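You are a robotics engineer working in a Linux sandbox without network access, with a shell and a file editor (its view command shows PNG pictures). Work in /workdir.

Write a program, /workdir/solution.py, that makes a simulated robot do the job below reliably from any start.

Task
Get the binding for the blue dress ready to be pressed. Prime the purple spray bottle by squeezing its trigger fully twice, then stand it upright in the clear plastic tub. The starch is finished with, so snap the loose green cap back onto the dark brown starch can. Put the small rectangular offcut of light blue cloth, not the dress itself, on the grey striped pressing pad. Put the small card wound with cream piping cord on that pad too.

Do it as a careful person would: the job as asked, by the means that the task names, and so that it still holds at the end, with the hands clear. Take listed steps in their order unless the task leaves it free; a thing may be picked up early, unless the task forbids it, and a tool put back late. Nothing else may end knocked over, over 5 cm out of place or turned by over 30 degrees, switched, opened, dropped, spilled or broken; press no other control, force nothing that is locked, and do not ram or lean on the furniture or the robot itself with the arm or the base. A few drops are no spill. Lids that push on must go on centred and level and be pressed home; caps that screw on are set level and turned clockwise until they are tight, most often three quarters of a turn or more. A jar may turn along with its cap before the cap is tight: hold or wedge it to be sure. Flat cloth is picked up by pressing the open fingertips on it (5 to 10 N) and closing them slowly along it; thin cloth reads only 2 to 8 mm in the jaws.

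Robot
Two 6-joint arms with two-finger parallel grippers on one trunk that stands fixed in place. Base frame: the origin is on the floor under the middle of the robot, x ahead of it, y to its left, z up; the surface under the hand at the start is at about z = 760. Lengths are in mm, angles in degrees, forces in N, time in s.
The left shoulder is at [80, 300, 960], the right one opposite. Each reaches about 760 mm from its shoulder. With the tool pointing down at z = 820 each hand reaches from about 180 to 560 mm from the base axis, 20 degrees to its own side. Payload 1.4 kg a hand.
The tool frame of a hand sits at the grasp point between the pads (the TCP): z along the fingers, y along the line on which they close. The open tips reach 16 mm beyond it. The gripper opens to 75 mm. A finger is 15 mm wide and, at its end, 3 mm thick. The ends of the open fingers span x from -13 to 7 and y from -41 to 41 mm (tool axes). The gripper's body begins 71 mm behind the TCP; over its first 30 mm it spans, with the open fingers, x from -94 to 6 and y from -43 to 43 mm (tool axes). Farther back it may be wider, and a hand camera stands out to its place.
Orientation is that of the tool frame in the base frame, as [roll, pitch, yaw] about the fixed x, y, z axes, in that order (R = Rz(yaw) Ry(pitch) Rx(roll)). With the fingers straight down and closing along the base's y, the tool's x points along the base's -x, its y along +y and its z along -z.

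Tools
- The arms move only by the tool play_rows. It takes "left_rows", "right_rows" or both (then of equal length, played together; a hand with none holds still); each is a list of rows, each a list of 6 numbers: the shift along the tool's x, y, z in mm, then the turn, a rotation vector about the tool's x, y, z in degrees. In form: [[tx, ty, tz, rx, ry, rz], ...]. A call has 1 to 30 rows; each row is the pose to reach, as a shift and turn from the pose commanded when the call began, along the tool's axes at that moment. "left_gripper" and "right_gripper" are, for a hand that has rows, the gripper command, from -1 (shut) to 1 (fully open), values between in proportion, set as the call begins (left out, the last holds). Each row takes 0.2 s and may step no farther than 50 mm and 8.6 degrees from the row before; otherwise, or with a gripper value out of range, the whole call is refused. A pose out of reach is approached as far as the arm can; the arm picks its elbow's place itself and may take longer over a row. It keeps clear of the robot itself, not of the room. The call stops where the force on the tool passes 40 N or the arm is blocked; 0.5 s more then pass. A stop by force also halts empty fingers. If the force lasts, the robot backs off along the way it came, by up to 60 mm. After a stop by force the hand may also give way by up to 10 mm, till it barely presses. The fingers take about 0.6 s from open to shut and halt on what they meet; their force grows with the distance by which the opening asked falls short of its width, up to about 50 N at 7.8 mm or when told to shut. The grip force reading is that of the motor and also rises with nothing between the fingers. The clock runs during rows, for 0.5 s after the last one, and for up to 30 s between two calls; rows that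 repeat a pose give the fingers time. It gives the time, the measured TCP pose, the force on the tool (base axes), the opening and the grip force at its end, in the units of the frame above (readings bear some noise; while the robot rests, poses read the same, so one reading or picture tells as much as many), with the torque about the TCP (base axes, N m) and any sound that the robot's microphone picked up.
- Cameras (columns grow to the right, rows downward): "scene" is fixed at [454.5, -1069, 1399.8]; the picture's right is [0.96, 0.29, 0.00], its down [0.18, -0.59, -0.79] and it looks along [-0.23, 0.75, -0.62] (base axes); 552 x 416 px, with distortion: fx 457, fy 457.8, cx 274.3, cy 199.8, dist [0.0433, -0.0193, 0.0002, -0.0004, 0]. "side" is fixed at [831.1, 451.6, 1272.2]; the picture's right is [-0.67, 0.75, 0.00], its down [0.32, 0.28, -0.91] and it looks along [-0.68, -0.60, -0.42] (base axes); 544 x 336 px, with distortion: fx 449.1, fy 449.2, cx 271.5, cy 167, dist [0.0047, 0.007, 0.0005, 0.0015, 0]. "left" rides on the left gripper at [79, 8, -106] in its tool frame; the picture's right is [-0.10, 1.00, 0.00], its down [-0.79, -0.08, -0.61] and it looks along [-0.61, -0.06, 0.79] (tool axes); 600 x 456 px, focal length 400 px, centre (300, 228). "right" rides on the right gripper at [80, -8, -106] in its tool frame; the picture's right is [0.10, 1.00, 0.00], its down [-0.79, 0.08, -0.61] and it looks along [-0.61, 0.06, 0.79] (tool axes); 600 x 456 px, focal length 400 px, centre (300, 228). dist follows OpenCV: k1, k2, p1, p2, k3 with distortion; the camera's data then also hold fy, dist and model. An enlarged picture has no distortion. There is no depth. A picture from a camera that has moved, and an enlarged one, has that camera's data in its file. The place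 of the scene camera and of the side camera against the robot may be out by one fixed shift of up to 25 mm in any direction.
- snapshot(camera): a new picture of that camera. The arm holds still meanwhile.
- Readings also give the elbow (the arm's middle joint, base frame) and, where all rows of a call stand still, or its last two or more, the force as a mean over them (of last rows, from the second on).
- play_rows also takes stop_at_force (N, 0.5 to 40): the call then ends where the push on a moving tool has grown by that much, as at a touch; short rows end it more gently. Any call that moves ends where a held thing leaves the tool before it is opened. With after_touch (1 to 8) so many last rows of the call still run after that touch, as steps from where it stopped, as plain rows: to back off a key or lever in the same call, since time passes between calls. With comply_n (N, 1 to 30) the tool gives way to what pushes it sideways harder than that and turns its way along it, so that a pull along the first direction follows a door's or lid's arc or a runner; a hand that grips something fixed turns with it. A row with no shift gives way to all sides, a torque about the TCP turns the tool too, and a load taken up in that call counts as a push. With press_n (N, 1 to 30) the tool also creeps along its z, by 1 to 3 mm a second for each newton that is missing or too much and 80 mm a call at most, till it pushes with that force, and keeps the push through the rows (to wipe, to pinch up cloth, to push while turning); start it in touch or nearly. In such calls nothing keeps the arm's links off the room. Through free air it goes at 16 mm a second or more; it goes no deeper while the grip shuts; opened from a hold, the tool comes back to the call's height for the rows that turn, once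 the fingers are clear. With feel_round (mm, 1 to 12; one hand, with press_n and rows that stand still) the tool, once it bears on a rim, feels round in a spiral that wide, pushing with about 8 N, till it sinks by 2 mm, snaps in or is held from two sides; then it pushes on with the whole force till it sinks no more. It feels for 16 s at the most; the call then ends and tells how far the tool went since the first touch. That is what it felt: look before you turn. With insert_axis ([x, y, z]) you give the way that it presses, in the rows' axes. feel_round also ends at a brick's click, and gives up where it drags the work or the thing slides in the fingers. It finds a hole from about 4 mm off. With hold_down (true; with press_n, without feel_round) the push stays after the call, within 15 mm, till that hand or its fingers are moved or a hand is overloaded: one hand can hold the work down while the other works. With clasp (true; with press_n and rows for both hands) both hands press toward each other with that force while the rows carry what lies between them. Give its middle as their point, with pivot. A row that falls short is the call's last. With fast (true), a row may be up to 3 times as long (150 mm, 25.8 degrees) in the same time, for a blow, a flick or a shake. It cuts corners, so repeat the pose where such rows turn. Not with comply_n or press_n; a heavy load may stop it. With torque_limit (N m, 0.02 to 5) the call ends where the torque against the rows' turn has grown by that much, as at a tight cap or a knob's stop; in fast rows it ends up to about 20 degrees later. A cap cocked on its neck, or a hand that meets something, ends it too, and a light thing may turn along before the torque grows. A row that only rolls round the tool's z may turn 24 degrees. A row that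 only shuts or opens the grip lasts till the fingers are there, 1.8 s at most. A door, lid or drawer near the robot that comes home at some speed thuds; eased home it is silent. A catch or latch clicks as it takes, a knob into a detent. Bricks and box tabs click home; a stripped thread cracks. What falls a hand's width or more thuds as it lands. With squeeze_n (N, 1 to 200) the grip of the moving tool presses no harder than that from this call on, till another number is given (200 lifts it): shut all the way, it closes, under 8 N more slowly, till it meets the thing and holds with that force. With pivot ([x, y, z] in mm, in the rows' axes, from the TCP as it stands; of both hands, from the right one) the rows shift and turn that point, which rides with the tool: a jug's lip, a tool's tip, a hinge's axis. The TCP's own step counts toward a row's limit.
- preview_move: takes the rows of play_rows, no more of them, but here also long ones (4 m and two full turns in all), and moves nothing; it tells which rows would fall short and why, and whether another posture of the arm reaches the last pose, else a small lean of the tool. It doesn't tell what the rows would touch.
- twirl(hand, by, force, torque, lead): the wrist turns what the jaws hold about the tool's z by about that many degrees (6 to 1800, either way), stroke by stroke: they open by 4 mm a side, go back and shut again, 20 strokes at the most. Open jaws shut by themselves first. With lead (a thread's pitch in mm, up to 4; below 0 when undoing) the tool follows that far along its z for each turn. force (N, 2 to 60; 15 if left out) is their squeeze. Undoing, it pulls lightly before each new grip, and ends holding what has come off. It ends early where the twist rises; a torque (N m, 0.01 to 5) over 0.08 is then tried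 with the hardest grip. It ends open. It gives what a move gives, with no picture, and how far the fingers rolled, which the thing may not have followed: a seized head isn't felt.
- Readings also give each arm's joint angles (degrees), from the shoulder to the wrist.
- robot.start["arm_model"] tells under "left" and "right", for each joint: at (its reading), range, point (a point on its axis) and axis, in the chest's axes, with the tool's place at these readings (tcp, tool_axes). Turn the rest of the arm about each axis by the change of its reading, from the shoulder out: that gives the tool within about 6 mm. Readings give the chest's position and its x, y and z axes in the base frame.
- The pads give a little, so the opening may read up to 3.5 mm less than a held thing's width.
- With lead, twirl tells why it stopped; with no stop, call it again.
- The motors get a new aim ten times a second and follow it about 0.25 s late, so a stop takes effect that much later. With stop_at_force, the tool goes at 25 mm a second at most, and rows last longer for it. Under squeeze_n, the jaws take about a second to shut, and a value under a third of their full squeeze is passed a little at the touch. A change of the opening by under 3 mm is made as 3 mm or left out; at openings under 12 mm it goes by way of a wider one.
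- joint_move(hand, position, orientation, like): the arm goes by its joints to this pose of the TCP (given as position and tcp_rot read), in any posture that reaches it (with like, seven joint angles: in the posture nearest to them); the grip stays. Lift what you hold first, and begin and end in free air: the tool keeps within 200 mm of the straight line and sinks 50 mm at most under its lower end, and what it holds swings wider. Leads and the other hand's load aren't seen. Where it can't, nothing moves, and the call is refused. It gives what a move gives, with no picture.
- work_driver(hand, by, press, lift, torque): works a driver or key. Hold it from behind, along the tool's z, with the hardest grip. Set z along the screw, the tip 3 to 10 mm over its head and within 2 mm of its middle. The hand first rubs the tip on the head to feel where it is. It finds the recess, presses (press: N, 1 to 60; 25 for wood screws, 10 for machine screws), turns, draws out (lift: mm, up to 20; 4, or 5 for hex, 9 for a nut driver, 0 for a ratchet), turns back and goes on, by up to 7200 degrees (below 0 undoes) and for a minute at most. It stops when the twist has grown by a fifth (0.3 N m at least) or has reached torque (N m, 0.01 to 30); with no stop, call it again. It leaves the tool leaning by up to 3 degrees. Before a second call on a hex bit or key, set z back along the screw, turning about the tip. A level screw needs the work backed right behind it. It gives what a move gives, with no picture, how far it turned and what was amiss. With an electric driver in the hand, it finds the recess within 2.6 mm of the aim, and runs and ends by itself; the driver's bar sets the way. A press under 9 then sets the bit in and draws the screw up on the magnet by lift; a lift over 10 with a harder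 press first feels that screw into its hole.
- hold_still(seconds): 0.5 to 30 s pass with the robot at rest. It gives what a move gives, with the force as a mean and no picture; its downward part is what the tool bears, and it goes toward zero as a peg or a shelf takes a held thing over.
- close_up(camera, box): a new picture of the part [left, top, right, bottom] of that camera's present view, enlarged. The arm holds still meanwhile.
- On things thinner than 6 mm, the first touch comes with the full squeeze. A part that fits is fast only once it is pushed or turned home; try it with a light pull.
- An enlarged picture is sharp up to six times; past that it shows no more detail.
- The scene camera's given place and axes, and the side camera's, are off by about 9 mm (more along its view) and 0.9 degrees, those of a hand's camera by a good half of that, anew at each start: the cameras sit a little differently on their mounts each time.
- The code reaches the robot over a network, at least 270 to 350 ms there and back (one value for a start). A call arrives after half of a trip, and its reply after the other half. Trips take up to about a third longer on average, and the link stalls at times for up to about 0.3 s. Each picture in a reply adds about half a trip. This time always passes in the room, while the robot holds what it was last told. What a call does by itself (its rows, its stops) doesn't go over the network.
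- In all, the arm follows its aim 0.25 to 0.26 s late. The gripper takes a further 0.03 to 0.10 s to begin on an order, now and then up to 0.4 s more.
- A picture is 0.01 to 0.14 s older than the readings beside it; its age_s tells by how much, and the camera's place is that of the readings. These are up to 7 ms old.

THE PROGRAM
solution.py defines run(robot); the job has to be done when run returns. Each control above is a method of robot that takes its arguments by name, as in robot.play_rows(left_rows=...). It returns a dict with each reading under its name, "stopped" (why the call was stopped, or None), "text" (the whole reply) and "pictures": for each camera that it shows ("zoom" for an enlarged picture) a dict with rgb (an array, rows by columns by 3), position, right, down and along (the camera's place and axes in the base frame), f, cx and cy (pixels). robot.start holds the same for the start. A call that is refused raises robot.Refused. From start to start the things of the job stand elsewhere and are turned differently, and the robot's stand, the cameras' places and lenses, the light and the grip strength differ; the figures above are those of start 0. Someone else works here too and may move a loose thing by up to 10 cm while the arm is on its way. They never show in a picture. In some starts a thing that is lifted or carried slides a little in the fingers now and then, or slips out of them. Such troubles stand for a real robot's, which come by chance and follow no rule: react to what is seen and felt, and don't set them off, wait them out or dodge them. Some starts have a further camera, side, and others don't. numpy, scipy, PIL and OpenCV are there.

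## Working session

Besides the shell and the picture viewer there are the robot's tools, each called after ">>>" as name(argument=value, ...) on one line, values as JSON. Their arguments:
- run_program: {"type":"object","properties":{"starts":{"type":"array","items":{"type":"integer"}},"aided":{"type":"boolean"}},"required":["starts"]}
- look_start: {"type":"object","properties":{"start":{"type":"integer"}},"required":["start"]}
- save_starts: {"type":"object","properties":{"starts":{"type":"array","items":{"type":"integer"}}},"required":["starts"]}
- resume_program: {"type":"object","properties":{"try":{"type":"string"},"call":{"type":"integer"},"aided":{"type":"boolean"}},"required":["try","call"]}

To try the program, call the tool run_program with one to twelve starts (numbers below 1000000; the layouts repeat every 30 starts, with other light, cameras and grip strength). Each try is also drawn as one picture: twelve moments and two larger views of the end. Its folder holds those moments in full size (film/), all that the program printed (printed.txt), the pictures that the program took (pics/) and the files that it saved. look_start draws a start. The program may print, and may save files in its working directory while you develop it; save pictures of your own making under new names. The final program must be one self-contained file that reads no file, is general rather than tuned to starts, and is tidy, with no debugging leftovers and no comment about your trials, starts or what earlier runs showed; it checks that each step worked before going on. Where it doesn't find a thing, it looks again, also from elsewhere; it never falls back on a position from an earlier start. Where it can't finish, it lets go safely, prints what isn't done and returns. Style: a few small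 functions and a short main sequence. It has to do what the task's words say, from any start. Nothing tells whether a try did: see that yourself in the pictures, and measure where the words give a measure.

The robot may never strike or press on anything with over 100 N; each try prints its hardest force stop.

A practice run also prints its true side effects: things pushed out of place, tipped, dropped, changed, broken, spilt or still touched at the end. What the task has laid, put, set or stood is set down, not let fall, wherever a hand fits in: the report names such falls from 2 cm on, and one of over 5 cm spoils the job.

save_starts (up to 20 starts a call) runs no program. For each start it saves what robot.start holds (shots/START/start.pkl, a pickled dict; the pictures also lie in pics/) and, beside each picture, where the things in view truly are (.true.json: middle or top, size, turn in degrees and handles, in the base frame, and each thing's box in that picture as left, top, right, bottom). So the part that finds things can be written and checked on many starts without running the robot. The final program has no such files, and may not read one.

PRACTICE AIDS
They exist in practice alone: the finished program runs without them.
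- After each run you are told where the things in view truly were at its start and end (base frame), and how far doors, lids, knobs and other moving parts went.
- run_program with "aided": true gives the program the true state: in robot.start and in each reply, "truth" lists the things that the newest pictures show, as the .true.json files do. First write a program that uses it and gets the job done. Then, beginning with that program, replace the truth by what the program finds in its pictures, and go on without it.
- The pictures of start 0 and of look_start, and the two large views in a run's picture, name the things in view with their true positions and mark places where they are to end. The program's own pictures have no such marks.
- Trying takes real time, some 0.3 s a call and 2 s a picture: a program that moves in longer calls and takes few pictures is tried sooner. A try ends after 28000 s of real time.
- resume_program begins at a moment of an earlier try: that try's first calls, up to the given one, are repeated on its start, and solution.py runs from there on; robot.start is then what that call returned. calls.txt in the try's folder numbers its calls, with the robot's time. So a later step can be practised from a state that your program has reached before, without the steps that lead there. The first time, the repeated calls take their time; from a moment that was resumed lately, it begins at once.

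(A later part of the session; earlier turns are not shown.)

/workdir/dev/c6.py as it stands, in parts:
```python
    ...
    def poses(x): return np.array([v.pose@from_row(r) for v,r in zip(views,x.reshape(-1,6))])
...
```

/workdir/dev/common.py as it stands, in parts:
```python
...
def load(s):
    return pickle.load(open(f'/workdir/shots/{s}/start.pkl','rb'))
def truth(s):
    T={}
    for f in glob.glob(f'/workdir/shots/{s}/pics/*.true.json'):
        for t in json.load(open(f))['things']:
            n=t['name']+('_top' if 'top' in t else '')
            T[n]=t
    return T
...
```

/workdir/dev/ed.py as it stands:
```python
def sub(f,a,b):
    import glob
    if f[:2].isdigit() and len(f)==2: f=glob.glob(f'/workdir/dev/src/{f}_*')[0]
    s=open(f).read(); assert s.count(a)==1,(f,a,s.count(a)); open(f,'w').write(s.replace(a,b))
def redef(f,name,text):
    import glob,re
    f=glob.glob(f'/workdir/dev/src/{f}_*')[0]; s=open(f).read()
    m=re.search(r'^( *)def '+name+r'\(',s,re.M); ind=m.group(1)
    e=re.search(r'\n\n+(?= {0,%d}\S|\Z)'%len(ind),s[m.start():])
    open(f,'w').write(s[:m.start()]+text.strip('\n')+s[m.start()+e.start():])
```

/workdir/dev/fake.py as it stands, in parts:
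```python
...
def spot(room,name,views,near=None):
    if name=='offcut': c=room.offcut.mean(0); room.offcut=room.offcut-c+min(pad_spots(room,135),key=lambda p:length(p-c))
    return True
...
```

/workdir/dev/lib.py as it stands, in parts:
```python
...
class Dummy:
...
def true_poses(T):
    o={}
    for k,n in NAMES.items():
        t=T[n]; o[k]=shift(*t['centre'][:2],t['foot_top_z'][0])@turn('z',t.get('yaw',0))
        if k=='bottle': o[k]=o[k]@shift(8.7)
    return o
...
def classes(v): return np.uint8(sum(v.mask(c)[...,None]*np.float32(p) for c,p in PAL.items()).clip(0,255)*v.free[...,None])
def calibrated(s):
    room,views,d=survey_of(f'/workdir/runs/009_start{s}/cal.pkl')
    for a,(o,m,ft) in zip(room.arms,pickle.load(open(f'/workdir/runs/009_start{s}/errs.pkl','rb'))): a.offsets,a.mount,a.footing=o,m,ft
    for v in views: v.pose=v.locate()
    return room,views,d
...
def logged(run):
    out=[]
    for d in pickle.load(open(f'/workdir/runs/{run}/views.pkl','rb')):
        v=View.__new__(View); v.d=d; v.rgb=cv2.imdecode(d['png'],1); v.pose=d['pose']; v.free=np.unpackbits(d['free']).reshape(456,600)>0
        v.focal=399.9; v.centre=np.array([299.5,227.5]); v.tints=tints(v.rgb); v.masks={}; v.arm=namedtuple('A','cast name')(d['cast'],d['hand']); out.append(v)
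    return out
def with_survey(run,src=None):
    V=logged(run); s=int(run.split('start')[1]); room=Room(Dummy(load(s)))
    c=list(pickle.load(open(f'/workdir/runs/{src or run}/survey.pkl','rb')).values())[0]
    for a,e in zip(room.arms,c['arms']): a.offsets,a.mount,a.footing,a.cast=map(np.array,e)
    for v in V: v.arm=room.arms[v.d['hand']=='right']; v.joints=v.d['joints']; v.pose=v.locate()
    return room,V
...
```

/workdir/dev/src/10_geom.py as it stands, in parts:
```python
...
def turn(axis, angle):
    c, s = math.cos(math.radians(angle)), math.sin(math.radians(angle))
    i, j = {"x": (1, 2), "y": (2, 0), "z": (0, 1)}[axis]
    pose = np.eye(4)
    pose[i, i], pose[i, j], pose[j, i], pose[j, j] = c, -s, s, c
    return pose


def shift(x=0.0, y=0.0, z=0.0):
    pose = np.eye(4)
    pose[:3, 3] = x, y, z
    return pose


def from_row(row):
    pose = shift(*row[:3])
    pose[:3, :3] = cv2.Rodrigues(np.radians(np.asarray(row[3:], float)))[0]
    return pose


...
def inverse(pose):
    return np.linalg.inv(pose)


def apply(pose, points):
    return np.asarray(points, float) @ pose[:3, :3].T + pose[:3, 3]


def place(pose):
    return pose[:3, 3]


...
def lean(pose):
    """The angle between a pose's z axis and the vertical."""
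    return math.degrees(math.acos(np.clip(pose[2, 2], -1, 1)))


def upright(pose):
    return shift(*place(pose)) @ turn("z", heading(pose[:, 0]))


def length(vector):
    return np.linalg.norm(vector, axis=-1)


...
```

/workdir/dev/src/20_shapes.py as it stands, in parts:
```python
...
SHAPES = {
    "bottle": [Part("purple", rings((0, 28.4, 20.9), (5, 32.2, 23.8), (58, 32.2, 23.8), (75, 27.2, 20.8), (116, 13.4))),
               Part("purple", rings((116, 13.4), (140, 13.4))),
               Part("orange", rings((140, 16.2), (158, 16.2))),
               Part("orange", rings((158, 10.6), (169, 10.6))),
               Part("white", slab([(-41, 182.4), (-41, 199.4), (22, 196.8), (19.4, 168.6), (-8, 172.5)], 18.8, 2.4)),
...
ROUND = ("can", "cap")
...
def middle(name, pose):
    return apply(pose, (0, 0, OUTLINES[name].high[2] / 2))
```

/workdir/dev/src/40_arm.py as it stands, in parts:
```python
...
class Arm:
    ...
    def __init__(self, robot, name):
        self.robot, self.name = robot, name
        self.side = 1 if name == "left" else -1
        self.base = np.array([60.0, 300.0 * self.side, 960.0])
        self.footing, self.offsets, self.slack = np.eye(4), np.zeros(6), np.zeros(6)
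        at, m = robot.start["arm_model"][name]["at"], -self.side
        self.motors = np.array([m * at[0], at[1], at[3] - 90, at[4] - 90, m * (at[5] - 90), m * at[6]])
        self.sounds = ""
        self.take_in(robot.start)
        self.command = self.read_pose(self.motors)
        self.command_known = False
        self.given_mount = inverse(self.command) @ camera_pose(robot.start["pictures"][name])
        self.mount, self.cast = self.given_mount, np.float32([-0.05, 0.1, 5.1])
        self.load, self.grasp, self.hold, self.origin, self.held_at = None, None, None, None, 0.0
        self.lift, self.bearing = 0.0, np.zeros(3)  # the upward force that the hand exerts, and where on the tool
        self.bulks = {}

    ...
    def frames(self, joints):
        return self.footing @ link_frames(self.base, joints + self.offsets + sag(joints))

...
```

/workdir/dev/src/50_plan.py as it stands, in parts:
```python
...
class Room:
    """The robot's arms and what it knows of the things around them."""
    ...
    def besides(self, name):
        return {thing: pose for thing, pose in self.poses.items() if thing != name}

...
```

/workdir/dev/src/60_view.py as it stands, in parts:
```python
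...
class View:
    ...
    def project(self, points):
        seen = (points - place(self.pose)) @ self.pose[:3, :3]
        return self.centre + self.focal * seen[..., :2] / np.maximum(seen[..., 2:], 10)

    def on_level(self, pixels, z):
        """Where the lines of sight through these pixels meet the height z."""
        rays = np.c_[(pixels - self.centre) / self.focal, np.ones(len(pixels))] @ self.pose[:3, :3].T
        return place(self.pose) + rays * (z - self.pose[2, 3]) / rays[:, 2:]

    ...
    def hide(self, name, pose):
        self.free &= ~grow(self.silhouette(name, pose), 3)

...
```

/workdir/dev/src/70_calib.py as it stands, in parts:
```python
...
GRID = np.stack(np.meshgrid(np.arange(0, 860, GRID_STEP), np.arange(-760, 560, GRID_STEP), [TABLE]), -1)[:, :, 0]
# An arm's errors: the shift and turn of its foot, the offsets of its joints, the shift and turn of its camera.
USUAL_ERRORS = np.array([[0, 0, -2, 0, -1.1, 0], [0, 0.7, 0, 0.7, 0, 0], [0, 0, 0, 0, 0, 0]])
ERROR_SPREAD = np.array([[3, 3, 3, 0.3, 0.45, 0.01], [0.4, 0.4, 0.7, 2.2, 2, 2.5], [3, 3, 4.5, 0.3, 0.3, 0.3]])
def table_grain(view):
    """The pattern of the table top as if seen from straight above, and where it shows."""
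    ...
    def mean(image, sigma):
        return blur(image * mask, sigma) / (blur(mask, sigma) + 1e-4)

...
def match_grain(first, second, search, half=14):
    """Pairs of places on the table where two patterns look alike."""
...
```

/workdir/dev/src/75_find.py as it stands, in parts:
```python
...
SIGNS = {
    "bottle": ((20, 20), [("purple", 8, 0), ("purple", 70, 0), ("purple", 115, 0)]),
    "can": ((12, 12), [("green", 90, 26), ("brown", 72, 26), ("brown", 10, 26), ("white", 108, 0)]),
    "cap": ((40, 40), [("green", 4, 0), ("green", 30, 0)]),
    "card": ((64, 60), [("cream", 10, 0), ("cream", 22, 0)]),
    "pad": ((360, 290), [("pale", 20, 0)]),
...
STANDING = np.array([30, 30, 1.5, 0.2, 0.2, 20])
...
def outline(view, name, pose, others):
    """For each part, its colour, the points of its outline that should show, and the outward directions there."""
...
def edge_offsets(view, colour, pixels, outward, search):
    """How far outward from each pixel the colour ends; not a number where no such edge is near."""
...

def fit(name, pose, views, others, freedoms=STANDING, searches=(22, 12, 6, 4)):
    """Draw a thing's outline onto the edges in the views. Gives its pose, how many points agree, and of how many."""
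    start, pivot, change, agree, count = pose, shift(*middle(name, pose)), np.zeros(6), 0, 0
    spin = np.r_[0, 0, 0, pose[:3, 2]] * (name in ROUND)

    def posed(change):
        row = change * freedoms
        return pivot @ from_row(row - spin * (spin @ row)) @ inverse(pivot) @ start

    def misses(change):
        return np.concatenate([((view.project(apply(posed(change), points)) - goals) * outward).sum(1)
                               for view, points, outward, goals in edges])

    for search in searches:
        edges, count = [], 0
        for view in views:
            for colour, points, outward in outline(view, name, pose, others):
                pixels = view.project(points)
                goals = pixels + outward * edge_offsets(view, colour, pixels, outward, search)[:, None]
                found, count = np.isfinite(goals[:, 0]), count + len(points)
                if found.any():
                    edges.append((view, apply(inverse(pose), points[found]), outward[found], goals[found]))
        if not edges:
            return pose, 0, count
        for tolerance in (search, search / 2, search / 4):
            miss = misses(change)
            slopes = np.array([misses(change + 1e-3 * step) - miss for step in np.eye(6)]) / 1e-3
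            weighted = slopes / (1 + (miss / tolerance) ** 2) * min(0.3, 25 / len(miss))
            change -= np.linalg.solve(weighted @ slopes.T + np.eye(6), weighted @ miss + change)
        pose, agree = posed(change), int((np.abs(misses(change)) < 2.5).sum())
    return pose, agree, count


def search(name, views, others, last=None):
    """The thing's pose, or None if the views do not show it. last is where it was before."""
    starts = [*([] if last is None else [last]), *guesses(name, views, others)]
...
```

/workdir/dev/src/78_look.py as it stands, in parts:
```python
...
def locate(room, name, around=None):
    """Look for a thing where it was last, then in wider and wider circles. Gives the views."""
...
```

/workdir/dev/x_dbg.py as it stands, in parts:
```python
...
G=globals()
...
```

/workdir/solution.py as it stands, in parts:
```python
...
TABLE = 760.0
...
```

View /workdir/view/s.png

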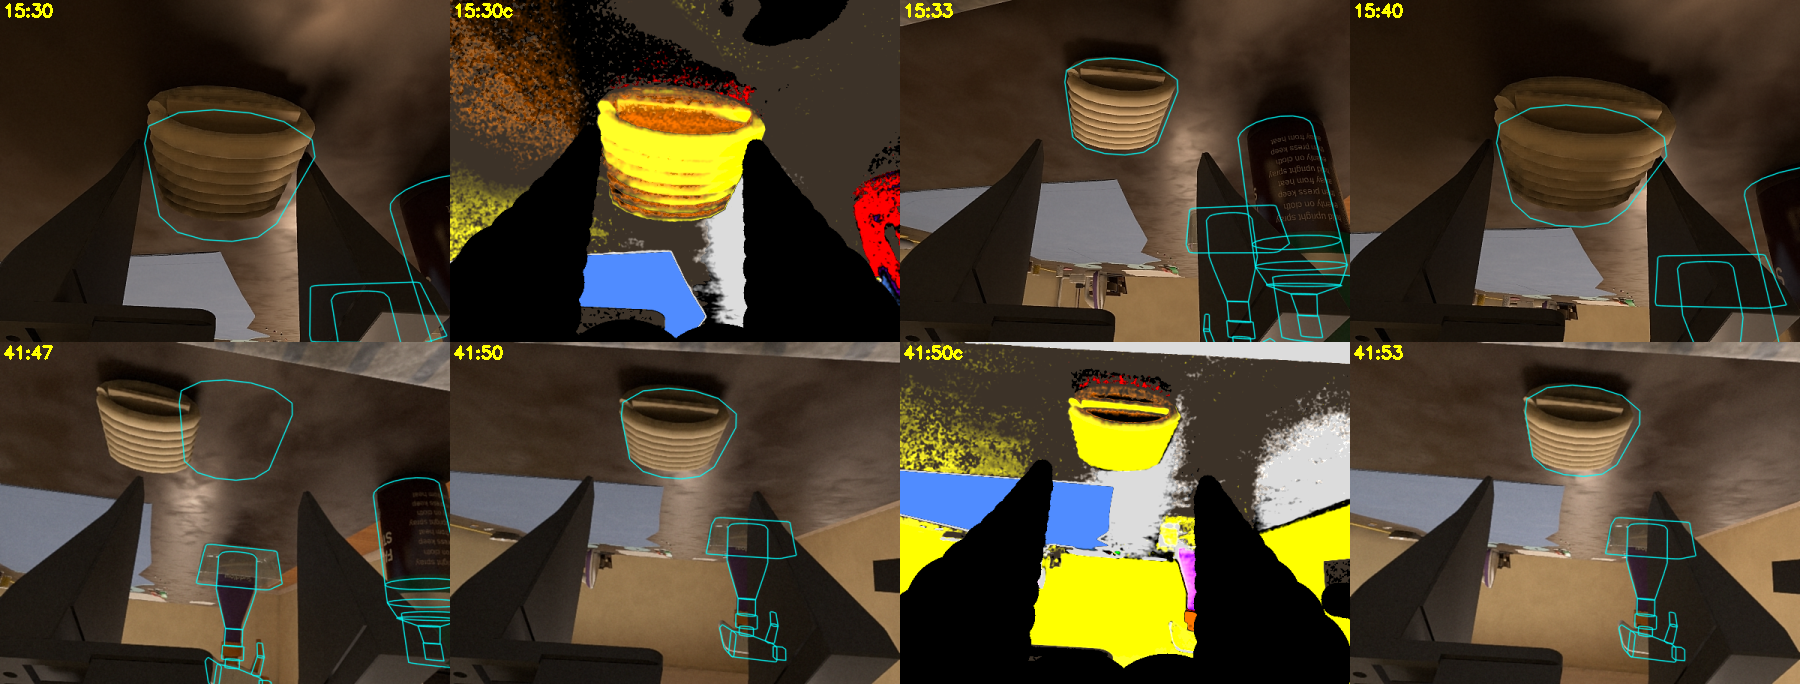

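```bash
cd /workdir/dev; python - <<'E'
from ed import *
redef('75','fit','''
def fit(name, pose, views, others, freedoms=STANDING, searches=(22, 12, 6, 4)):
    """Draw a thing's outline onto the edges in the views. Gives its pose, how many points agree, and of how many."""
    start, pivot, change, agree, count = pose, shift(*middle(name, pose)), np.zeros(6), 0, 0
    spin = np.r_[0, 0, 0, pose[:3, 2]] * (name in ROUND)
    # Close by, the shapes' own errors show as more than a pixel.
    coarseness = {view: math.hypot(0.8, 0.6 * view.focal / length(place(pivot) - place(view.pose))) for view in views}

    def posed(change):
        row = change * freedoms
        return pivot @ from_row(row - spin * (spin @ row)) @ inverse(pivot) @ start

    def misses(change):
        return np.concatenate([((view.project(apply(posed(change), points)) - goals) * outward).sum(1) / coarseness[view]
                               for view, points, outward, goals in edges])

    for search in searches:
        edges, count = [], 0
        for view in views:
            for colour, points, outward in outline(view, name, pose, others):
                pixels = view.project(points)
                offsets = edge_offsets(view, colour, pixels, outward, round(search * coarseness[view]))
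                goals, found, count = pixels + outward * offsets[:, None], np.isfinite(offsets), count + len(points)
                if found.any():
                    edges.append((view, apply(inverse(pose), points[found]), outward[found], goals[found]))
        if not edges:
            return pose, 0, count
        for tolerance in (search, search / 2, search / 4):
            miss = misses(change)
            slopes = np.array([misses(change + 1e-3 * step) - miss for step in np.eye(6)]) / 1e-3
            weighted = slopes / (1 + (miss / tolerance) ** 2) * min(0.1, 20 / len(miss))
            change -= np.linalg.solve(weighted @ slopes.T + np.eye(6), weighted @ miss + change)
        pose, agree = posed(change), int((np.abs(misses(change)) < 2.5).sum())
    return pose, agree, count
''')
E
cat > g4.py <<'E'
from lib import *
import re,sys,os
np.set_printoptions(precision=1)
for run in sys.argv[1:]:
  for d in sorted(glob.glob(f'/workdir/runs/{run}_start*')):
    V=logged(os.path.basename(d)); first={}; n={}
    for l in open(d+'/log.txt'):
        m=re.search(r'v(\d+) glance (\w+) (\w+) ',l)
        if not m: continue
        k,name=int(m[1]),m[3]; v=V[k]; n[name]=n.get(name,0)+1
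        if n[name]>(5 if name=='can' else 2): continue
        P=first.setdefault(name,v.d['poses'][name]); P=shift(z=TABLE-P[2,3])@P
        if name=='can': v.hide('cap',v.d['tool']@v.d['hold'])
        oth={a:b for a,b in v.d['poses'].items() if a!=name}; out=[]
        if v.d['load'] in SHAPES: oth[v.d['load']]=v.d['tool']@v.d['hold']
        for fr in ([30,30,5,1.2,1.2,20],[10,10,2,.5,.5,10],[10,10,.5,.3,.3,10]):
            p,a,c=fit(name,P,[v],oth,np.array(fr),(18,12,7,4)); out.append(f"{middle(name,p)-middle(name,P)} l{lean(p):.1f} {a}/{c}".ljust(36))
        print(d[-2:],k,name[:4].ljust(4),*out)
E
python g4.py 014
```

```text
t0 0 bott [-0.9  0.5 -3.2] l0.7 236/295        [-1.1  1.2 -3. ] l0.3 240/298        [-1.5  2.7 -1. ] l0.2 229/297       
t0 1 bott [-1.5 -0.1 -2.7] l0.6 239/280        [-1.6  0.3 -2.7] l0.3 237/280        [-1.7  0.8 -1.9] l0.3 227/283       
t0 11 tub  [0. 0. 0.] l0.0 0/0                  [0. 0. 0.] l0.0 0/0                  [0. 0. 0.] l0.0 0/0                 
t0 16 cap  [-4.1 -0.5 -4.7] l0.4 59/68          [-4.9 -0.  -1.9] l0.1 56/69          [-5.3  0.2 -0.1] l0.0 55/70         
t0 17 cap  [-5.3 -0.1 -4.3] l0.1 87/92          [-5.6  0.1 -3.5] l0.1 84/92          [-6.7  1.  -0.3] l0.0 77/92         
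t0 19 can  [-2.6  0.8 -3.7] l0.1 49/138         [-2.9  0.6 -1.3] l0.0 48/136         [-3.1  0.5 -0.1] l0.0 48/136        
t0 20 can  [-2.3  0.4 -3.8] l0.1 49/145         [-2.6  0.2 -1.5] l0.0 50/145         [-2.9  0.1 -0.1] l0.0 49/143        
t0 21 can  [-1.7 -0.2 -3.5] l0.1 32/83          [-2.2 -0.3 -1.2] l0.0 32/84          [-2.6 -0.3 -0.1] l0.0 31/85         
t0 22 can  [-1.6 -0.6 -0.1] l0.0 5/20           [-1.5 -0.6 -0. ] l0.0 5/20           [-1.5 -0.6 -0. ] l0.0 5/20          
t0 23 can  [0. 0. 0.] l0.0 0/4                  [0. 0. 0.] l0.0 0/4                  [0. 0. 0.] l0.0 0/4                 
t0 31 card [-2.9  2.8 -6.1] l0.2 101/108        [-3.   2.6 -3.6] l0.0 94/110         [-3.   2.5 -0.3] l0.0 86/112        
t0 32 card [-3.8  2.8 -5.9] l0.4 94/108         [-3.8  3.2 -4.5] l0.1 87/105         [-3.4  4.4 -0.3] l0.0 65/99         
15 0 bott [-3.7  0.  -4.8] l0.9 213/244        [-3.5  0.5 -4.4] l0.6 214/246        [-3.8  3.  -0.6] l0.2 170/252       
15 1 bott [-4.9 -0.  -5.2] l1.0 244/292        [-4.6  0.5 -5.2] l0.5 245/292        [-5.   1.6 -3.3] l0.4 167/292       
15 11 tub  [0. 0. 0.] l0.0 0/0                  [0. 0. 0.] l0.0 0/0                  [0. 0. 0.] l0.0 0/0                 
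15 16 cap  [-4.7  1.1 -2.5] l0.1 76/76          [-4.7  1.8 -1.8] l0.0 77/77          [-4.8  3.1 -0.2] l0.0 78/78         
15 17 cap  [-5.9  2.  -2. ] l0.2 73/93          [-6.   2.3 -1.6] l0.0 73/93          [-6.2  3.7 -0.2] l0.0 72/94         
15 19 can  [-0.8  5.6 -0.1] l0.0 7/7            [-0.8  5.6 -0.2] l0.0 7/7            [-0.8  5.7 -0. ] l0.0 7/7           
15 20 can  [-1.3  3.  -0.8] l0.2 22/27          [-1.4  3.5 -0.3] l0.0 24/28          [-1.5  3.7 -0. ] l0.0 24/28         
15 21 can  [-1.2  2.  -3. ] l0.2 49/89          [-1.9  3.9 -1. ] l0.1 49/89          [-2.2  4.8 -0.1] l0.0 49/89         
15 22 can  [-2.   2.3 -1.9] l0.6 59/115         [-2.   2.6 -1. ] l0.1 62/118         [-2.2  3.  -0.1] l0.0 61/117        
15 23 can  [-2.8  3.4 -1.1] l0.4 64/131         [-2.9  3.9 -0.4] l0.1 62/132         [-3.   4.1 -0. ] l0.0 64/131        
15 29 card [  2.4   8.1 -11.4] l0.6 83/92       [ 1.4  3.9 -5.8] l0.1 57/94          [ 0.1  1.1 -0.2] l0.0 33/98         
15 30 card [  7.1  17.3 -21.7] l0.9 30/107      [ 4.2  1.  -3. ] l0.1 29/91          [ 4.9  0.1 -0.1] l0.0 23/84         
t2 0 bott [-1.7 -0.6 -4.2] l0.5 127/163        [-2.9 -3.1 -2.7] l0.2 128/165        [-5.  -6.6 -0.3] l0.0 119/167       
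t2 1 bott [-0.4 -1.  -4.3] l0.4 118/227        [-1.1 -2.3 -3.8] l0.2 118/228        [-4.8 -8.6 -0.5] l0.1 96/234        
t2 15 tub  [ 0.6 -0.6  0. ] l0.0 1/1            [ 0.5 -0.5  0. ] l0.0 1/1            [ 0.5 -0.5  0. ] l0.0 1/1           
t2 20 cap  [ 2.5 -2.9 -4.7] l0.1 70/70          [ 1.5 -1.2 -3.5] l0.1 71/71          [-0.5  2.9 -0.3] l0.0 52/73         
t2 21 cap  [ 2.5 -3.  -6.6] l0.1 75/94          [ 1.7 -1.2 -5.5] l0.1 75/96          [-4.7  8.1 -0.1] l0.0 43/85         
t2 23 can  [ 1.8  2.6 -2.5] l0.0 26/26          [ 0.9  4.7 -0.8] l0.0 25/26          [ 0.5  5.5 -0.1] l0.0 25/26         
t2 24 can  [ 0.9  1.7 -2.1] l0.0 21/21          [ 0.1  3.6 -0.7] l0.0 21/21          [-0.3  4.5 -0.1] l0.0 21/21         
t2 25 can  [ 0.4  1.6 -1.5] l0.0 28/64          [-0.1  3.  -0.6] l0.0 29/64          [-0.7  3.8 -0. ] l0.0 30/65         
t2 26 can  [-0.3  1.9  0.7] l0.1 23/99          [0.2 1.2 0.2] l0.1 24/100            [0.2 0.9 0. ] l0.0 23/99            
t2 27 can  [ 1.4 -0.2 -2.2] l0.1 51/114         [ 0.8  1.  -1.2] l0.0 51/113         [ 0.   2.3 -0.1] l0.0 51/115        
35 14 bott [-0.6 -2.2 -2.5] l0.4 117/179        [-0.6 -2.3 -2. ] l0.1 118/180        [-1.1 -4.1 -0.2] l0.0 117/181       
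35 15 bott [-1.2 -1.  -3. ] l0.8 151/247        [-1.1 -2.  -2.3] l0.4 145/251        [-1.6 -4.6 -0.4] l0.1 135/251       
38 16 bott [-2.3  0.9  2.7] l0.3 132/173        [-1.5  1.3  1.8] l0.2 132/174        [-0.3  1.5  0.2] l0.1 128/170       
38 17 bott [-2.5  1.8  1.7] l0.2 174/226        [-2.   1.9  1.4] l0.1 175/226        [-1.   2.1  0.3] l0.1 172/225       
38 31 tub  [0. 0. 0.] l0.1 0/0                  [0. 0. 0.] l0.1 0/0                  [0. 0. 0.] l0.1 0/0                 
38 36 cap  [-1.3 -0.4 -1.9] l0.1 74/74          [-1.3 -0.9 -1.2] l0.0 74/74          [-1.4 -1.7 -0.2] l0.0 75/75         
38 37 cap  [-2.  -0.9 -2.3] l0.0 70/97          [-2.1 -1.6 -1.4] l0.0 70/98          [-2.2 -2.4 -0.1] l0.0 69/97         
38 39 can  [-2.  -0.5 -0.5] l0.5 70/134         [-1.9 -0.5 -0.1] l0.1 72/134         [-1.9 -0.5 -0. ] l0.0 72/135        
38 40 can  [-1.4 -0.4  0.9] l0.5 73/131         [-1.1 -0.1  0.5] l0.1 74/131         [-0.9  0.1  0. ] l0.0 74/131        
38 41 can  [-1.7 -0.8  0. ] l0.5 76/132         [-1.6 -0.7  0. ] l0.1 72/132         [-1.5 -0.6  0. ] l0.0 72/132        
38 42 can  [-1.8 -0.5  0.3] l0.5 75/130         [-1.7 -0.4  0.3] l0.1 74/130         [-1.6 -0.3  0. ] l0.0 74/130        
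38 43 can  [-2.8 -1.7  2.4] l0.1 65/106         [-2.3 -1.3  0.9] l0.1 67/111         [-1.9 -1.   0.1] l0.1 67/112        
38 49 card [ 0.8  1.1 -4.5] l0.2 96/99          [ 0.1  0.7 -3.1] l0.1 96/100         [-1.1  0.2 -0.3] l0.0 93/101        
38 50 card [ 2.1  1.4 -5. ] l0.2 78/104         [ 1.1  0.8 -3.6] l0.1 71/102         [-0.4 -0.6 -0.2] l0.0 57/97         
41 14 bott [-0.6  3.  -5.5] l0.6 91/165         [-0.3  1.1 -4.8] l0.3 82/163         [ 0.  -9.1 -0.4] l0.1 67/181        
41 15 bott [-0.7  1.6 -4.4] l0.6 190/296        [-0.5  1.9 -4.1] l0.4 190/310        [-0.4  5.8 -1.8] l0.5 166/315       
41 29 tub  [0. 0. 0.] l0.1 0/0                  [0. 0. 0.] l0.1 0/0                  [0. 0. 0.] l0.1 0/0                 
41 34 cap  [-2.3  1.8 -1.6] l0.1 74/74          [-2.6  1.8 -1.1] l0.0 75/75          [-3.2  1.8 -0.1] l0.0 75/75         
41 35 cap  [-2.6  1.9 -2.3] l0.1 67/100         [-3.2  1.9 -1.3] l0.0 68/101         [-4.   2.  -0.1] l0.0 67/102        
41 37 can  [ 0.6  1.6 -0.8] l0.3 36/65          [ 0.5  1.7 -0.2] l0.1 36/64          [ 0.5  1.8 -0. ] l0.0 36/64         
41 38 can  [ 0.7  1.6 -1.3] l0.4 35/66          [ 0.4  1.8 -0.3] l0.1 34/67          [ 0.4  1.9 -0. ] l0.0 36/67         
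41 39 can  [ 1.8  0.2 -3.4] l0.1 62/126         [ 1.3  0.8 -2.1] l0.0 63/127         [ 0.6  1.7 -0.2] l0.0 63/125        
41 40 can  [ 0.2  1.  -2.2] l0.7 71/133         [ 0.1  1.6 -0.7] l0.1 70/133         [-0.2  1.9 -0. ] l0.0 70/134        
41 41 can  [ 0.1  2.1 -0. ] l0.2 65/127         [ 0.2  2.1 -0. ] l0.1 64/127         [ 0.2  2.1 -0. ] l0.0 63/127        
41 47 card [-11.3  11.4   0.4] l0.0 3/83        [-4.3  7.6  0.3] l0.0 3/88           [-1.3  8.7  0. ] l0.0 3/87          
41 50 card [ 8.1 -5.5 -0.2] l0.1 3/90           [-3.2 -0.2  0. ] l0.0 2/92           [1.  1.4 0. ] l0.0 1/93             
48 14 bott [-0.4  1.  -4.2] l0.3 102/177        [-0.2  1.  -3.6] l0.2 106/181        [-4.2 -4.4 -0.7] l0.2 82/178        
48 15 bott [ 0.3  0.6 -4.4] l0.4 179/318        [ 0.3  0.6 -4.2] l0.3 184/321        [-0.3 -0.4 -1.9] l0.4 170/329       
48 29 tub  [0. 0. 0.] l0.0 0/0                  [0. 0. 0.] l0.0 0/0                  [0. 0. 0.] l0.0 0/0                 
48 34 cap  [ 1.8 -0.8 -3.1] l0.1 80/80          [ 1.2  0.  -2.5] l0.0 80/80          [ 0.1  2.6 -0.4] l0.0 80/82         
48 35 cap  [ 2.  -4.1 -6.5] l0.9 103/109        [ 1.3 -2.7 -5.5] l0.1 88/110         [-3.3  4.5 -0.2] l0.0 49/100        
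48 37 can  [-0.5  0.7 -0.1] l0.0 12/12          [-0.5  0.8 -0.1] l0.0 12/12          [-0.6  0.9 -0. ] l0.0 12/12         
48 38 can  [-0.4  1.8 -0.4] l0.0 13/13          [-0.5  2.1 -0.2] l0.0 13/13          [-0.6  2.3 -0. ] l0.0 13/13         
48 39 can  [ 0.9  0.9 -0.2] l0.1 20/45          [ 0.8  1.  -0.1] l0.0 19/49          [ 0.5  1.2 -0. ] l0.0 21/47         
48 40 can  [-1.5  6.3  4.5] l0.1 26/77          [-0.4  3.8  2.5] l0.1 22/79          [0.6 0.1 0.1] l0.0 18/78            
48 41 can  [ 1.6 -1.4 -3. ] l0.2 26/93          [ 0.4  0.3 -1.2] l0.1 26/94          [-0.1  1.2 -0.1] l0.0 25/94         
57 14 bott [ 0.8 -0.6 -6.2] l0.2 206/282        [ 0.8  0.3 -5.2] l0.3 224/286        [ 1.3  3.3 -0.5] l0.4 184/290       
57 15 bott [ 0.2 -1.9 -6.4] l0.6 203/331        [ 0.3 -1.3 -6.2] l0.2 205/334        [ 1.2  0.3 -0.6] l0.3 115/344       
```

```bash
cd /workdir/dev; python - <<'E'
from ed import *
redef('75','fit','''
class Edges:
    """The edges that the views show near a thing's outline, search being the distance to look within."""

    def __init__(self, name, pose, views, others, search):
        self.found, self.count = [], 0
        for view in views:
            # The unit of distance in this picture: close by, the shapes' own errors show as more than a pixel.
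            unit = math.hypot(0.8, 0.6 * view.focal / length(middle(name, pose) - place(view.pose)))
            for colour, points, outward in outline(view, name, pose, others):
                pixels = view.project(points)
                offsets = edge_offsets(view, colour, pixels, outward, round(search * unit))
                goals, seen = pixels + outward * offsets[:, None], np.isfinite(offsets)
                self.count += len(points)
                if seen.any():
                    self.found.append((view, apply(inverse(pose), points[seen]), outward[seen] / unit, goals[seen]))

    def misses(self, pose):
        return np.concatenate([[], *(((view.project(apply(pose, points)) - goals) * outward).sum(1)
                                     for view, points, outward, goals in self.found)])


def fit(name, pose, views, others, freedoms=STANDING, searches=(20, 12, 6, 4)):
    """Draw a thing's outline onto the edges in the views. Gives its pose, how many points agree, and of how many."""
    start, pivot, change = pose, shift(*middle(name, pose)), np.zeros(6)
    spin = np.r_[0, 0, 0, pose[:3, 2]] * (name in ROUND)

    def posed(change):
        row = change * freedoms
        return pivot @ from_row(row - spin * (spin @ row)) @ inverse(pivot) @ start

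    for search in searches:
        edges = Edges(name, pose, views, others, search)
        for tolerance in (search, search / 2, search / 4):
            miss = edges.misses(posed(change))
            slopes = np.array([edges.misses(posed(change + 1e-3 * step)) - miss for step in np.eye(6)]) / 1e-3
            weighted = slopes / (1 + (miss / tolerance) ** 2) / max(10, len(miss) / 20)
            change -= np.linalg.solve(weighted @ slopes.T + np.eye(6), weighted @ miss + change)
        pose = posed(change)
    return pose, int((np.abs(edges.misses(pose)) < 2.5).sum()), edges.count
''')
redef('70','calibrate','''
def calibrate(arms, views, things, searches):
    """Find the joints' and cameras' fixed errors, so that all views agree on the table's pattern and on these things."""
    gauges = [name for name in GAUGES if name in things]

    def assume(errors):
        for arm, arm.errors in zip(arms, errors[:36].reshape(2, 3, 6)):
            footing, arm.offsets, mount = USUAL_ERRORS + arm.errors * ERROR_SPREAD
            arm.footing = shift(*arm.base) @ from_row(footing) @ shift(*-arm.base)
            arm.mount = arm.given_mount @ from_row(mount)
        for view in views:
            view.pose = view.locate()
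        return [things[name] @ shift(x, y) @ turn("z", yaw) for name, (x, y, yaw) in zip(gauges, 30 * errors[36:].reshape(-1, 3))]

    def misses(errors):
        outlines = [0.5 * edge.misses(pose) for edge, pose in zip(edges, assume(errors))]
        return np.concatenate(outlines + [(b.project(a.on_level(here, TABLE)) - there).ravel() for a, b, here, there in matches])

    errors = np.r_[np.ravel([arm.errors for arm in arms]), np.zeros(3 * len(gauges))]
    for search in searches:
        edges = [Edges(name, pose, views, things, search) for name, pose in zip(gauges, assume(errors))]
        grains = [table_grain(view) for view in views]
        matches = []
        for (a, first), (b, second) in itertools.combinations(zip(views, grains), 2):
            pairs = match_grain(first, second, search)
            matches.append((a, b, a.project(pairs[:, 0]), b.project(pairs[:, 1])))
        for tolerance in (search, search / 3, search / 8):
            weights = 1 / np.hypot(1, misses(errors) / tolerance)
            errors = least_squares(lambda e: np.r_[weights * misses(e), 2 * e], errors, max_nfev=8).x
    assume(errors)
''')
sub('70','# An arm\'s errors','GAUGES = ("bottle", "can", "cap")  # things whose known size gives the scale\n# An arm\'s errors')
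sub('40','self.footing, self.offsets, self.slack = np.eye(4), np.zeros(6), np.zeros(6)','self.errors, self.footing, self.offsets, self.slack = np.zeros((3, 6)), np.eye(4), np.zeros(6), np.zeros(6)')
E
mv src/70_calib.py src/77_calib.py
ls /workdir/runs/*/survey.pkl
cat > g5.py <<'E'
from lib import *
import lib,re,sys,os,time
np.set_printoptions(precision=1,floatmode='fixed')
lib.GAUGES=tuple(sys.argv[1].split(','))
ALL=[[],[]]
for run in sys.argv[2:]:
    room,V=with_survey(run); S=V[:14]; G=[]; n={}
    for l in open(f'/workdir/runs/{run}/log.txt'):
        m=re.search(r'v(\d+) glance (\w+) (\w+) ',l)
        if m:
            n[m[3]]=n.get(m[3],0)+1
            if (m[3],n[m[3]]) in (('bottle',2),('cap',2),('can',3)): G.append((int(m[1]),m[3]))
    for stage in (0,1):
        t=time.time()
        calibrate(room.arms,S,room.poses,(4,) if stage else (26,5)); t=time.time()-t
        for name in SIGNS:
            if spot(room,name,S): P=room.poses[name]; room.poses[name]=shift(z=TABLE-P[2,3])@upright(P)
        out=[]
        for k,name in G:
            v=V[k]; v.pose=v.locate(); P=room.poses[name]; oth=room.besides(name)
            if name=='can': oth['cap']=v.arm.frames(v.joints)[-1]@v.d['hold']; v.hide('cap',oth['cap'])
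            if name!='bottle': oth.pop('bottle')
            p,a,c=fit(name,P,[v],oth,np.array([30,30,6,1,1,20])); e=middle(name,p)-middle(name,P); out.append(f"{name[:3]}{v.arm.name[0]}{e} {a}/{c}".ljust(30))
            if name!='can': ALL[stage].append(e)
        zs=[fit(nm,room.poses[nm],S,room.besides(nm),np.array([30,30,10,.1,.1,20]))[0][2,3]-TABLE for nm in SIGNS]
        T=true_poses(truth(int(run.split('start')[1])%30))
        print(run[-2:],stage,*out,np.array(zs),place(room.poses['can'])[:2]-place(T['can'])[:2],f'{t:.0f}s',flush=True)
for a in ALL: print(np.mean(a,0),np.std(a,0))
E
export OMP_NUM_THREADS=1 OPENBLAS_NUM_THREADS=1; python g5.py bottle,can,cap 014_start{35,38,41,48,57} > /tmp/a.txt 2>&1 & python g5.py bottle,can,cap,pad 014_start{35,38,41,48,57} > /tmp/b.txt 2>&1; wait; cat /tmp/a.txt /tmp/b.txt
```

```text
/workdir/runs/011_start0/survey.pkl
/workdir/runs/011_start2/survey.pkl
/workdir/runs/011_start6/survey.pkl
/workdir/runs/011_start7/survey.pkl
/workdir/runs/012_start14/survey.pkl
/workdir/runs/012_start15/survey.pkl
/workdir/runs/012_start16/survey.pkl
/workdir/runs/014_start35/survey.pkl
/workdir/runs/014_start38/survey.pkl
/workdir/runs/014_start41/survey.pkl
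/workdir/runs/014_start48/survey.pkl
/workdir/runs/014_start57/survey.pkl
35 0 botr[-1.2 -0.9 -3.1] 149/247   [-0.6 -1.3 -0.7 -2.4  0.5 -0.7] [-1.7 -0.4] 7s
35 1 botr[-1.1 -1.2 -2.6] 148/246   [-0.3 -0.8 -0.5 -2.2  0.5 -0.5] [-1.6 -0.5] 5s
Traceback (most recent call last):
  File "/workdir/dev/g5.py", line 20, in <module>
    v=V[k]; v.pose=v.locate(); P=room.poses[name]; oth=room.besides(name)
                                 ~~~~~~~~~~^^^^^^
KeyError: 'bottle'
35 0 botr[-1.2 -0.9 -3.1] 149/247   [-0.6 -1.3 -0.7 -2.4  0.5 -0.7] [-1.7 -0.4] 7s
35 1 botr[-1.4 -1.3 -2.2] 148/246   [-0.2 -0.8 -0.5 -2.2  0.2 -0.5] [-1.2 -0.4] 5s
Traceback (most recent call last):
  File "/workdir/dev/g5.py", line 20, in <module>
    v=V[k]; v.pose=v.locate(); P=room.poses[name]; oth=room.besides(name)
                                 ~~~~~~~~~~^^^^^^
KeyError: 'bottle'
```

```bash
cd /workdir/dev; head -5 /workdir/runs/014_start38/log.txt; sed -i 's/^    for stage in (0,1):/    S=V[:G[0][0]-1] if G else S\n    for stage in (0,1):/' g5.py
export OMP_NUM_THREADS=1 OPENBLAS_NUM_THREADS=1; R="014_start38 014_start41 014_start48 014_start57 012_start14 012_start15 012_start16 011_start0 011_start2"; python g5.py bottle,can,cap $R > /tmp/a.txt 2>&1 & python g5.py bottle,can,cap,pad $R > /tmp/b.txt 2>&1; wait; cat /tmp/a.txt /tmp/b.txt
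```

```text
71 v13 spot bottle 14 False 
89 v15 spot bottle 2 True [378.  108.4 759.5] y-169 l0.1
89 v15 spot can 14 True [437.7  15.2 760.2] y0 l0.1
89 v15 spot cap 14 True [284.5  89.1 759.6] y0 l0.0
89 v15 spot card 14 True [ 356.  -104.1  759.2] y19 l0.0
38 0 botl[-1.7  0.6  0.2] 174/225   capr[-1.5  0.6 -3.4] 70/97     canr[-0.9  0.2 -0.8] 73/132    [-0.4 -0.2 -0.8 -1.3 -0.6 -0.4] [-9.0 -2.9] 7s
38 1 botl[-2.0  0.8  0.4] 174/225   capr[-1.1  0.6 -3.0] 70/97     canr[-0.9  0.0 -0.6] 74/132    [-0.4 -0.0 -0.5 -1.0  0.3 -0.3] [-9.4 -3.1] 7s
Traceback (most recent call last):
  File "/workdir/dev/g5.py", line 7, in <module>
    room,V=with_survey(run); S=V[:14]; G=[]; n={}
           ~~~~~~~~~~~^^^^^
  File "/workdir/dev/lib.py", line 54, in with_survey
    V=logged(run); s=int(run.split('start')[1]); room=Room(Dummy(load(s)))
                                                                 ~~~~^^^
  File "/workdir/dev/common.py", line 3, in load
    return pickle.load(open(f'/workdir/shots/{s}/start.pkl','rb'))
                       ~~~~^^^^^^^^^^^^^^^^^^^^^^^^^^^^^^^^^^^^^^
FileNotFoundError: [Errno 2] No such file or directory: '/workdir/shots/41/start.pkl'
38 0 botl[-1.7  0.6  0.2] 174/225   capr[-1.5  0.6 -3.4] 70/97     canr[-0.9  0.2 -0.8] 73/132    [-0.4 -0.2 -0.8 -1.3 -0.6 -0.4] [-9.0 -2.9] 7s
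38 1 botl[-2.1  0.8  0.6] 175/225   capr[-1.4  0.1 -2.6] 70/97     canr[-1.1 -0.2 -0.4] 74/132    [-0.2  0.0 -0.5 -1.2  0.3 -0.3] [-9.0 -2.9] 8s
Traceback (most recent call last):
  File "/workdir/dev/g5.py", line 7, in <module>
    room,V=with_survey(run); S=V[:14]; G=[]; n={}
           ~~~~~~~~~~~^^^^^
  File "/workdir/dev/lib.py", line 54, in with_survey
    V=logged(run); s=int(run.split('start')[1]); room=Room(Dummy(load(s)))
                                                                 ~~~~^^^
  File "/workdir/dev/common.py", line 3, in load
    return pickle.load(open(f'/workdir/shots/{s}/start.pkl','rb'))
                       ~~~~^^^^^^^^^^^^^^^^^^^^^^^^^^^^^^^^^^^^^^
FileNotFoundError: [Errno 2] No such file or directory: '/workdir/shots/41/start.pkl'
```

```bash
cd /workdir/dev; python - <<'E'
from ed import *
sub('lib.py',"room=Room(Dummy(load(s)))\n","room=Room(Dummy(load(s%30)))\n    for a,v in zip(room.arms,logged(src) if src else V): a.given_mount=inverse(v.d['tool'])@v.d['pose']\n")
E
export OMP_NUM_THREADS=1 OPENBLAS_NUM_THREADS=1; R="014_start41 014_start48 014_start57 012_start14 012_start15 012_start16 011_start0 011_start2"; python g5.py bottle,can,cap $R > /tmp/a.txt 2>&1 & python g5.py bottle,can,cap,pad $R > /tmp/b.txt 2>&1; wait; cat /tmp/a.txt /tmp/b.txt
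```

```text
41 0 botr[-0.6  1.6 -4.2] 187/308   capl[-2.6  1.9 -2.3] 68/100    canl[ 1.8  0.1 -3.5] 62/126    [-1.2 -0.4 -0.7 -1.1 -2.5 -0.6] [ 1.5 -4.7] 10s
41 1 botr[-1.2  0.7 -3.4] 191/312   capl[-3.0  2.0 -1.8] 68/100    canl[ 1.5  0.4 -2.9] 62/125    [-0.7 -0.1 -0.6 -0.7 -1.7 -0.3] [ 2.1 -4.6] 11s
48 0 botr[ 0.4  0.8 -4.5] 179/318   capl[ 2.0 -4.3 -6.4] 102/109   canl[ 1.1  0.1 -0.6] 20/44     [-1.6 -0.6 -0.5 -1.6 -0.3 -1.0] [-6.3 -3.3] 10s
48 1 botr[-0.7 -0.2 -3.5] 181/318   capl[ 1.7 -4.1 -5.4] 102/109   canl[ 1.8 -0.9 -0.5] 18/42     [-0.9 -0.2 -0.2 -1.4 -0.1 -0.5] [-5.4 -3.1] 10s
57 0 botl[ 0.3 -1.7 -6.5] 202/331   [-1.5 -1.0 -0.8 -1.2 -0.0 -1.5] [-2.9 -3.5] 8s
57 1 botl[-0.3 -1.4 -5.5] 203/331   [-0.9 -0.5 -0.6 -0.9 -0.0 -1.2] [-2.3 -3.7] 9s
14 0 botl[ 0.8  0.8 -5.6] 243/329   [-2.6 -0.7 -0.9 -0.6 -1.5 -1.1] [-4.8  0.7] 10s
14 1 botl[-0.4  1.4 -3.8] 244/329   [-1.4 -0.2 -0.5 -0.5 -1.4 -0.5] [-3.9  0.9] 9s
15 0 botl[-4.6  0.2 -5.1] 233/281   [-2.6 -1.1 -1.0 -2.3 -3.8 -1.4] [ 4.8 -3.0] 10s
15 1 botl[-4.3  0.3 -3.7] 234/281   [-1.6 -0.4 -0.4 -1.7 -3.6 -0.7] [ 6.0 -2.7] 9s
16 0 botl[ 1.1  0.5 -4.9] 263/327   [-1.3 -0.2 -0.7 -0.1 -2.5 -0.6] [-9.5 -7.3] 10s
16 1 botl[ 0.6  0.6 -3.4] 263/327   [-0.5  0.1 -0.4 -0.1 -2.3 -0.2] [-8.7 -7.1] 9s
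t0 0 botr[-2.4  0.9 -3.1] 194/228   [-0.7 -0.2 -0.2 -0.5  3.5 -0.7] [-11.9  -5.2] 7s
t0 1 botr[-2.8  1.2 -2.5] 194/228   [-0.3  0.0  0.1 -0.3  3.8 -0.5] [-11.9  -5.0] 7s
t2 0 botr[-1.0 -0.3 -4.3] 119/221   [-1.7 -0.9 -1.2 -2.8 -0.5 -2.0] [-5.5 -0.3] 8s
t2 1 botr[-1.5 -0.9 -3.4] 118/219   [-1.0 -0.4 -0.8 -2.4 -0.6 -1.5] [-4.7 -0.4] 6s
[-0.7  0.0 -4.7] [1.9 1.7 1.3]
[-1.2 -0.1 -3.6] [1.7 1.7 1.1]
41 0 botr[-0.6  1.6 -4.2] 187/308   capl[-2.6  1.9 -2.3] 68/100    canl[ 1.8  0.1 -3.5] 62/126    [-1.2 -0.4 -0.7 -1.1 -2.5 -0.6] [ 1.5 -4.7] 10s
41 1 botr[-1.6  0.5 -2.6] 188/311   capl[-3.1  2.0 -1.7] 69/100    canl[ 1.4  0.5 -2.6] 62/125    [-0.5 -0.0 -0.7 -0.7 -1.3 -0.2] [ 2.8 -4.4] 10s
48 0 botr[ 0.4  0.8 -4.5] 179/318   capl[ 2.0 -4.3 -6.4] 102/109   canl[ 1.1  0.1 -0.6] 20/44     [-1.6 -0.6 -0.5 -1.6 -0.3 -1.0] [-6.3 -3.3] 10s
48 1 botr[-1.3 -1.0 -2.9] 180/318   capl[ 1.2 -3.8 -5.1] 104/109   canl[ 1.4 -1.3 -0.9] 19/46     [-0.6 -0.2 -0.2 -1.4  0.2 -0.4] [-4.7 -2.7] 10s
57 0 botl[ 0.3 -1.7 -6.5] 202/331   [-1.5 -1.0 -0.8 -1.2 -0.0 -1.5] [-2.9 -3.5] 9s
57 1 botl[-0.8 -1.0 -4.8] 203/331   [-0.6 -0.4 -0.6 -0.8  0.2 -1.1] [-1.4 -3.7] 9s
14 0 botl[ 0.8  0.8 -5.6] 243/329   [-2.6 -0.7 -0.9 -0.6 -1.5 -1.1] [-4.8  0.7] 11s
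14 1 botl[-0.7  1.6 -3.0] 243/329   [-1.0 -0.0 -0.5 -0.3 -0.9 -0.3] [-2.5  1.1] 10s
15 0 botl[-4.6  0.2 -5.1] 233/281   [-2.6 -1.1 -1.0 -2.3 -3.8 -1.4] [ 4.8 -3.0] 10s
15 1 botl[-4.5  0.2 -3.5] 235/281   [-1.5 -0.3 -0.4 -1.7 -3.4 -0.7] [ 6.0 -2.6] 10s
16 0 botl[ 1.1  0.5 -4.9] 263/327   [-1.3 -0.2 -0.7 -0.1 -2.5 -0.6] [-9.5 -7.3] 11s
16 1 botl[ 0.3  0.7 -2.9] 263/327   [-0.3  0.2 -0.5  0.1 -1.3 -0.2] [-7.4 -6.8] 9s
t0 0 botr[-2.4  0.9 -3.1] 194/228   [-0.7 -0.2 -0.2 -0.5  3.5 -0.7] [-11.9  -5.2] 8s
t0 1 botr[-2.9  1.1 -2.4] 194/228   [-0.3 -0.0  0.0 -0.4  3.6 -0.4] [-11.8  -5.0] 8s
t2 0 botr[-1.0 -0.3 -4.3] 119/221   [-1.7 -0.9 -1.2 -2.8 -0.5 -2.0] [-5.5 -0.3] 9s
t2 1 botr[-2.0 -1.8 -2.7] 119/221   [-0.8 -0.3 -0.9 -2.4 -0.7 -1.5] [-4.0 -0.3] 7s
[-0.7  0.0 -4.7] [1.9 1.7 1.3]
[-1.5 -0.1 -3.2] [1.6 1.7 1.0]
```

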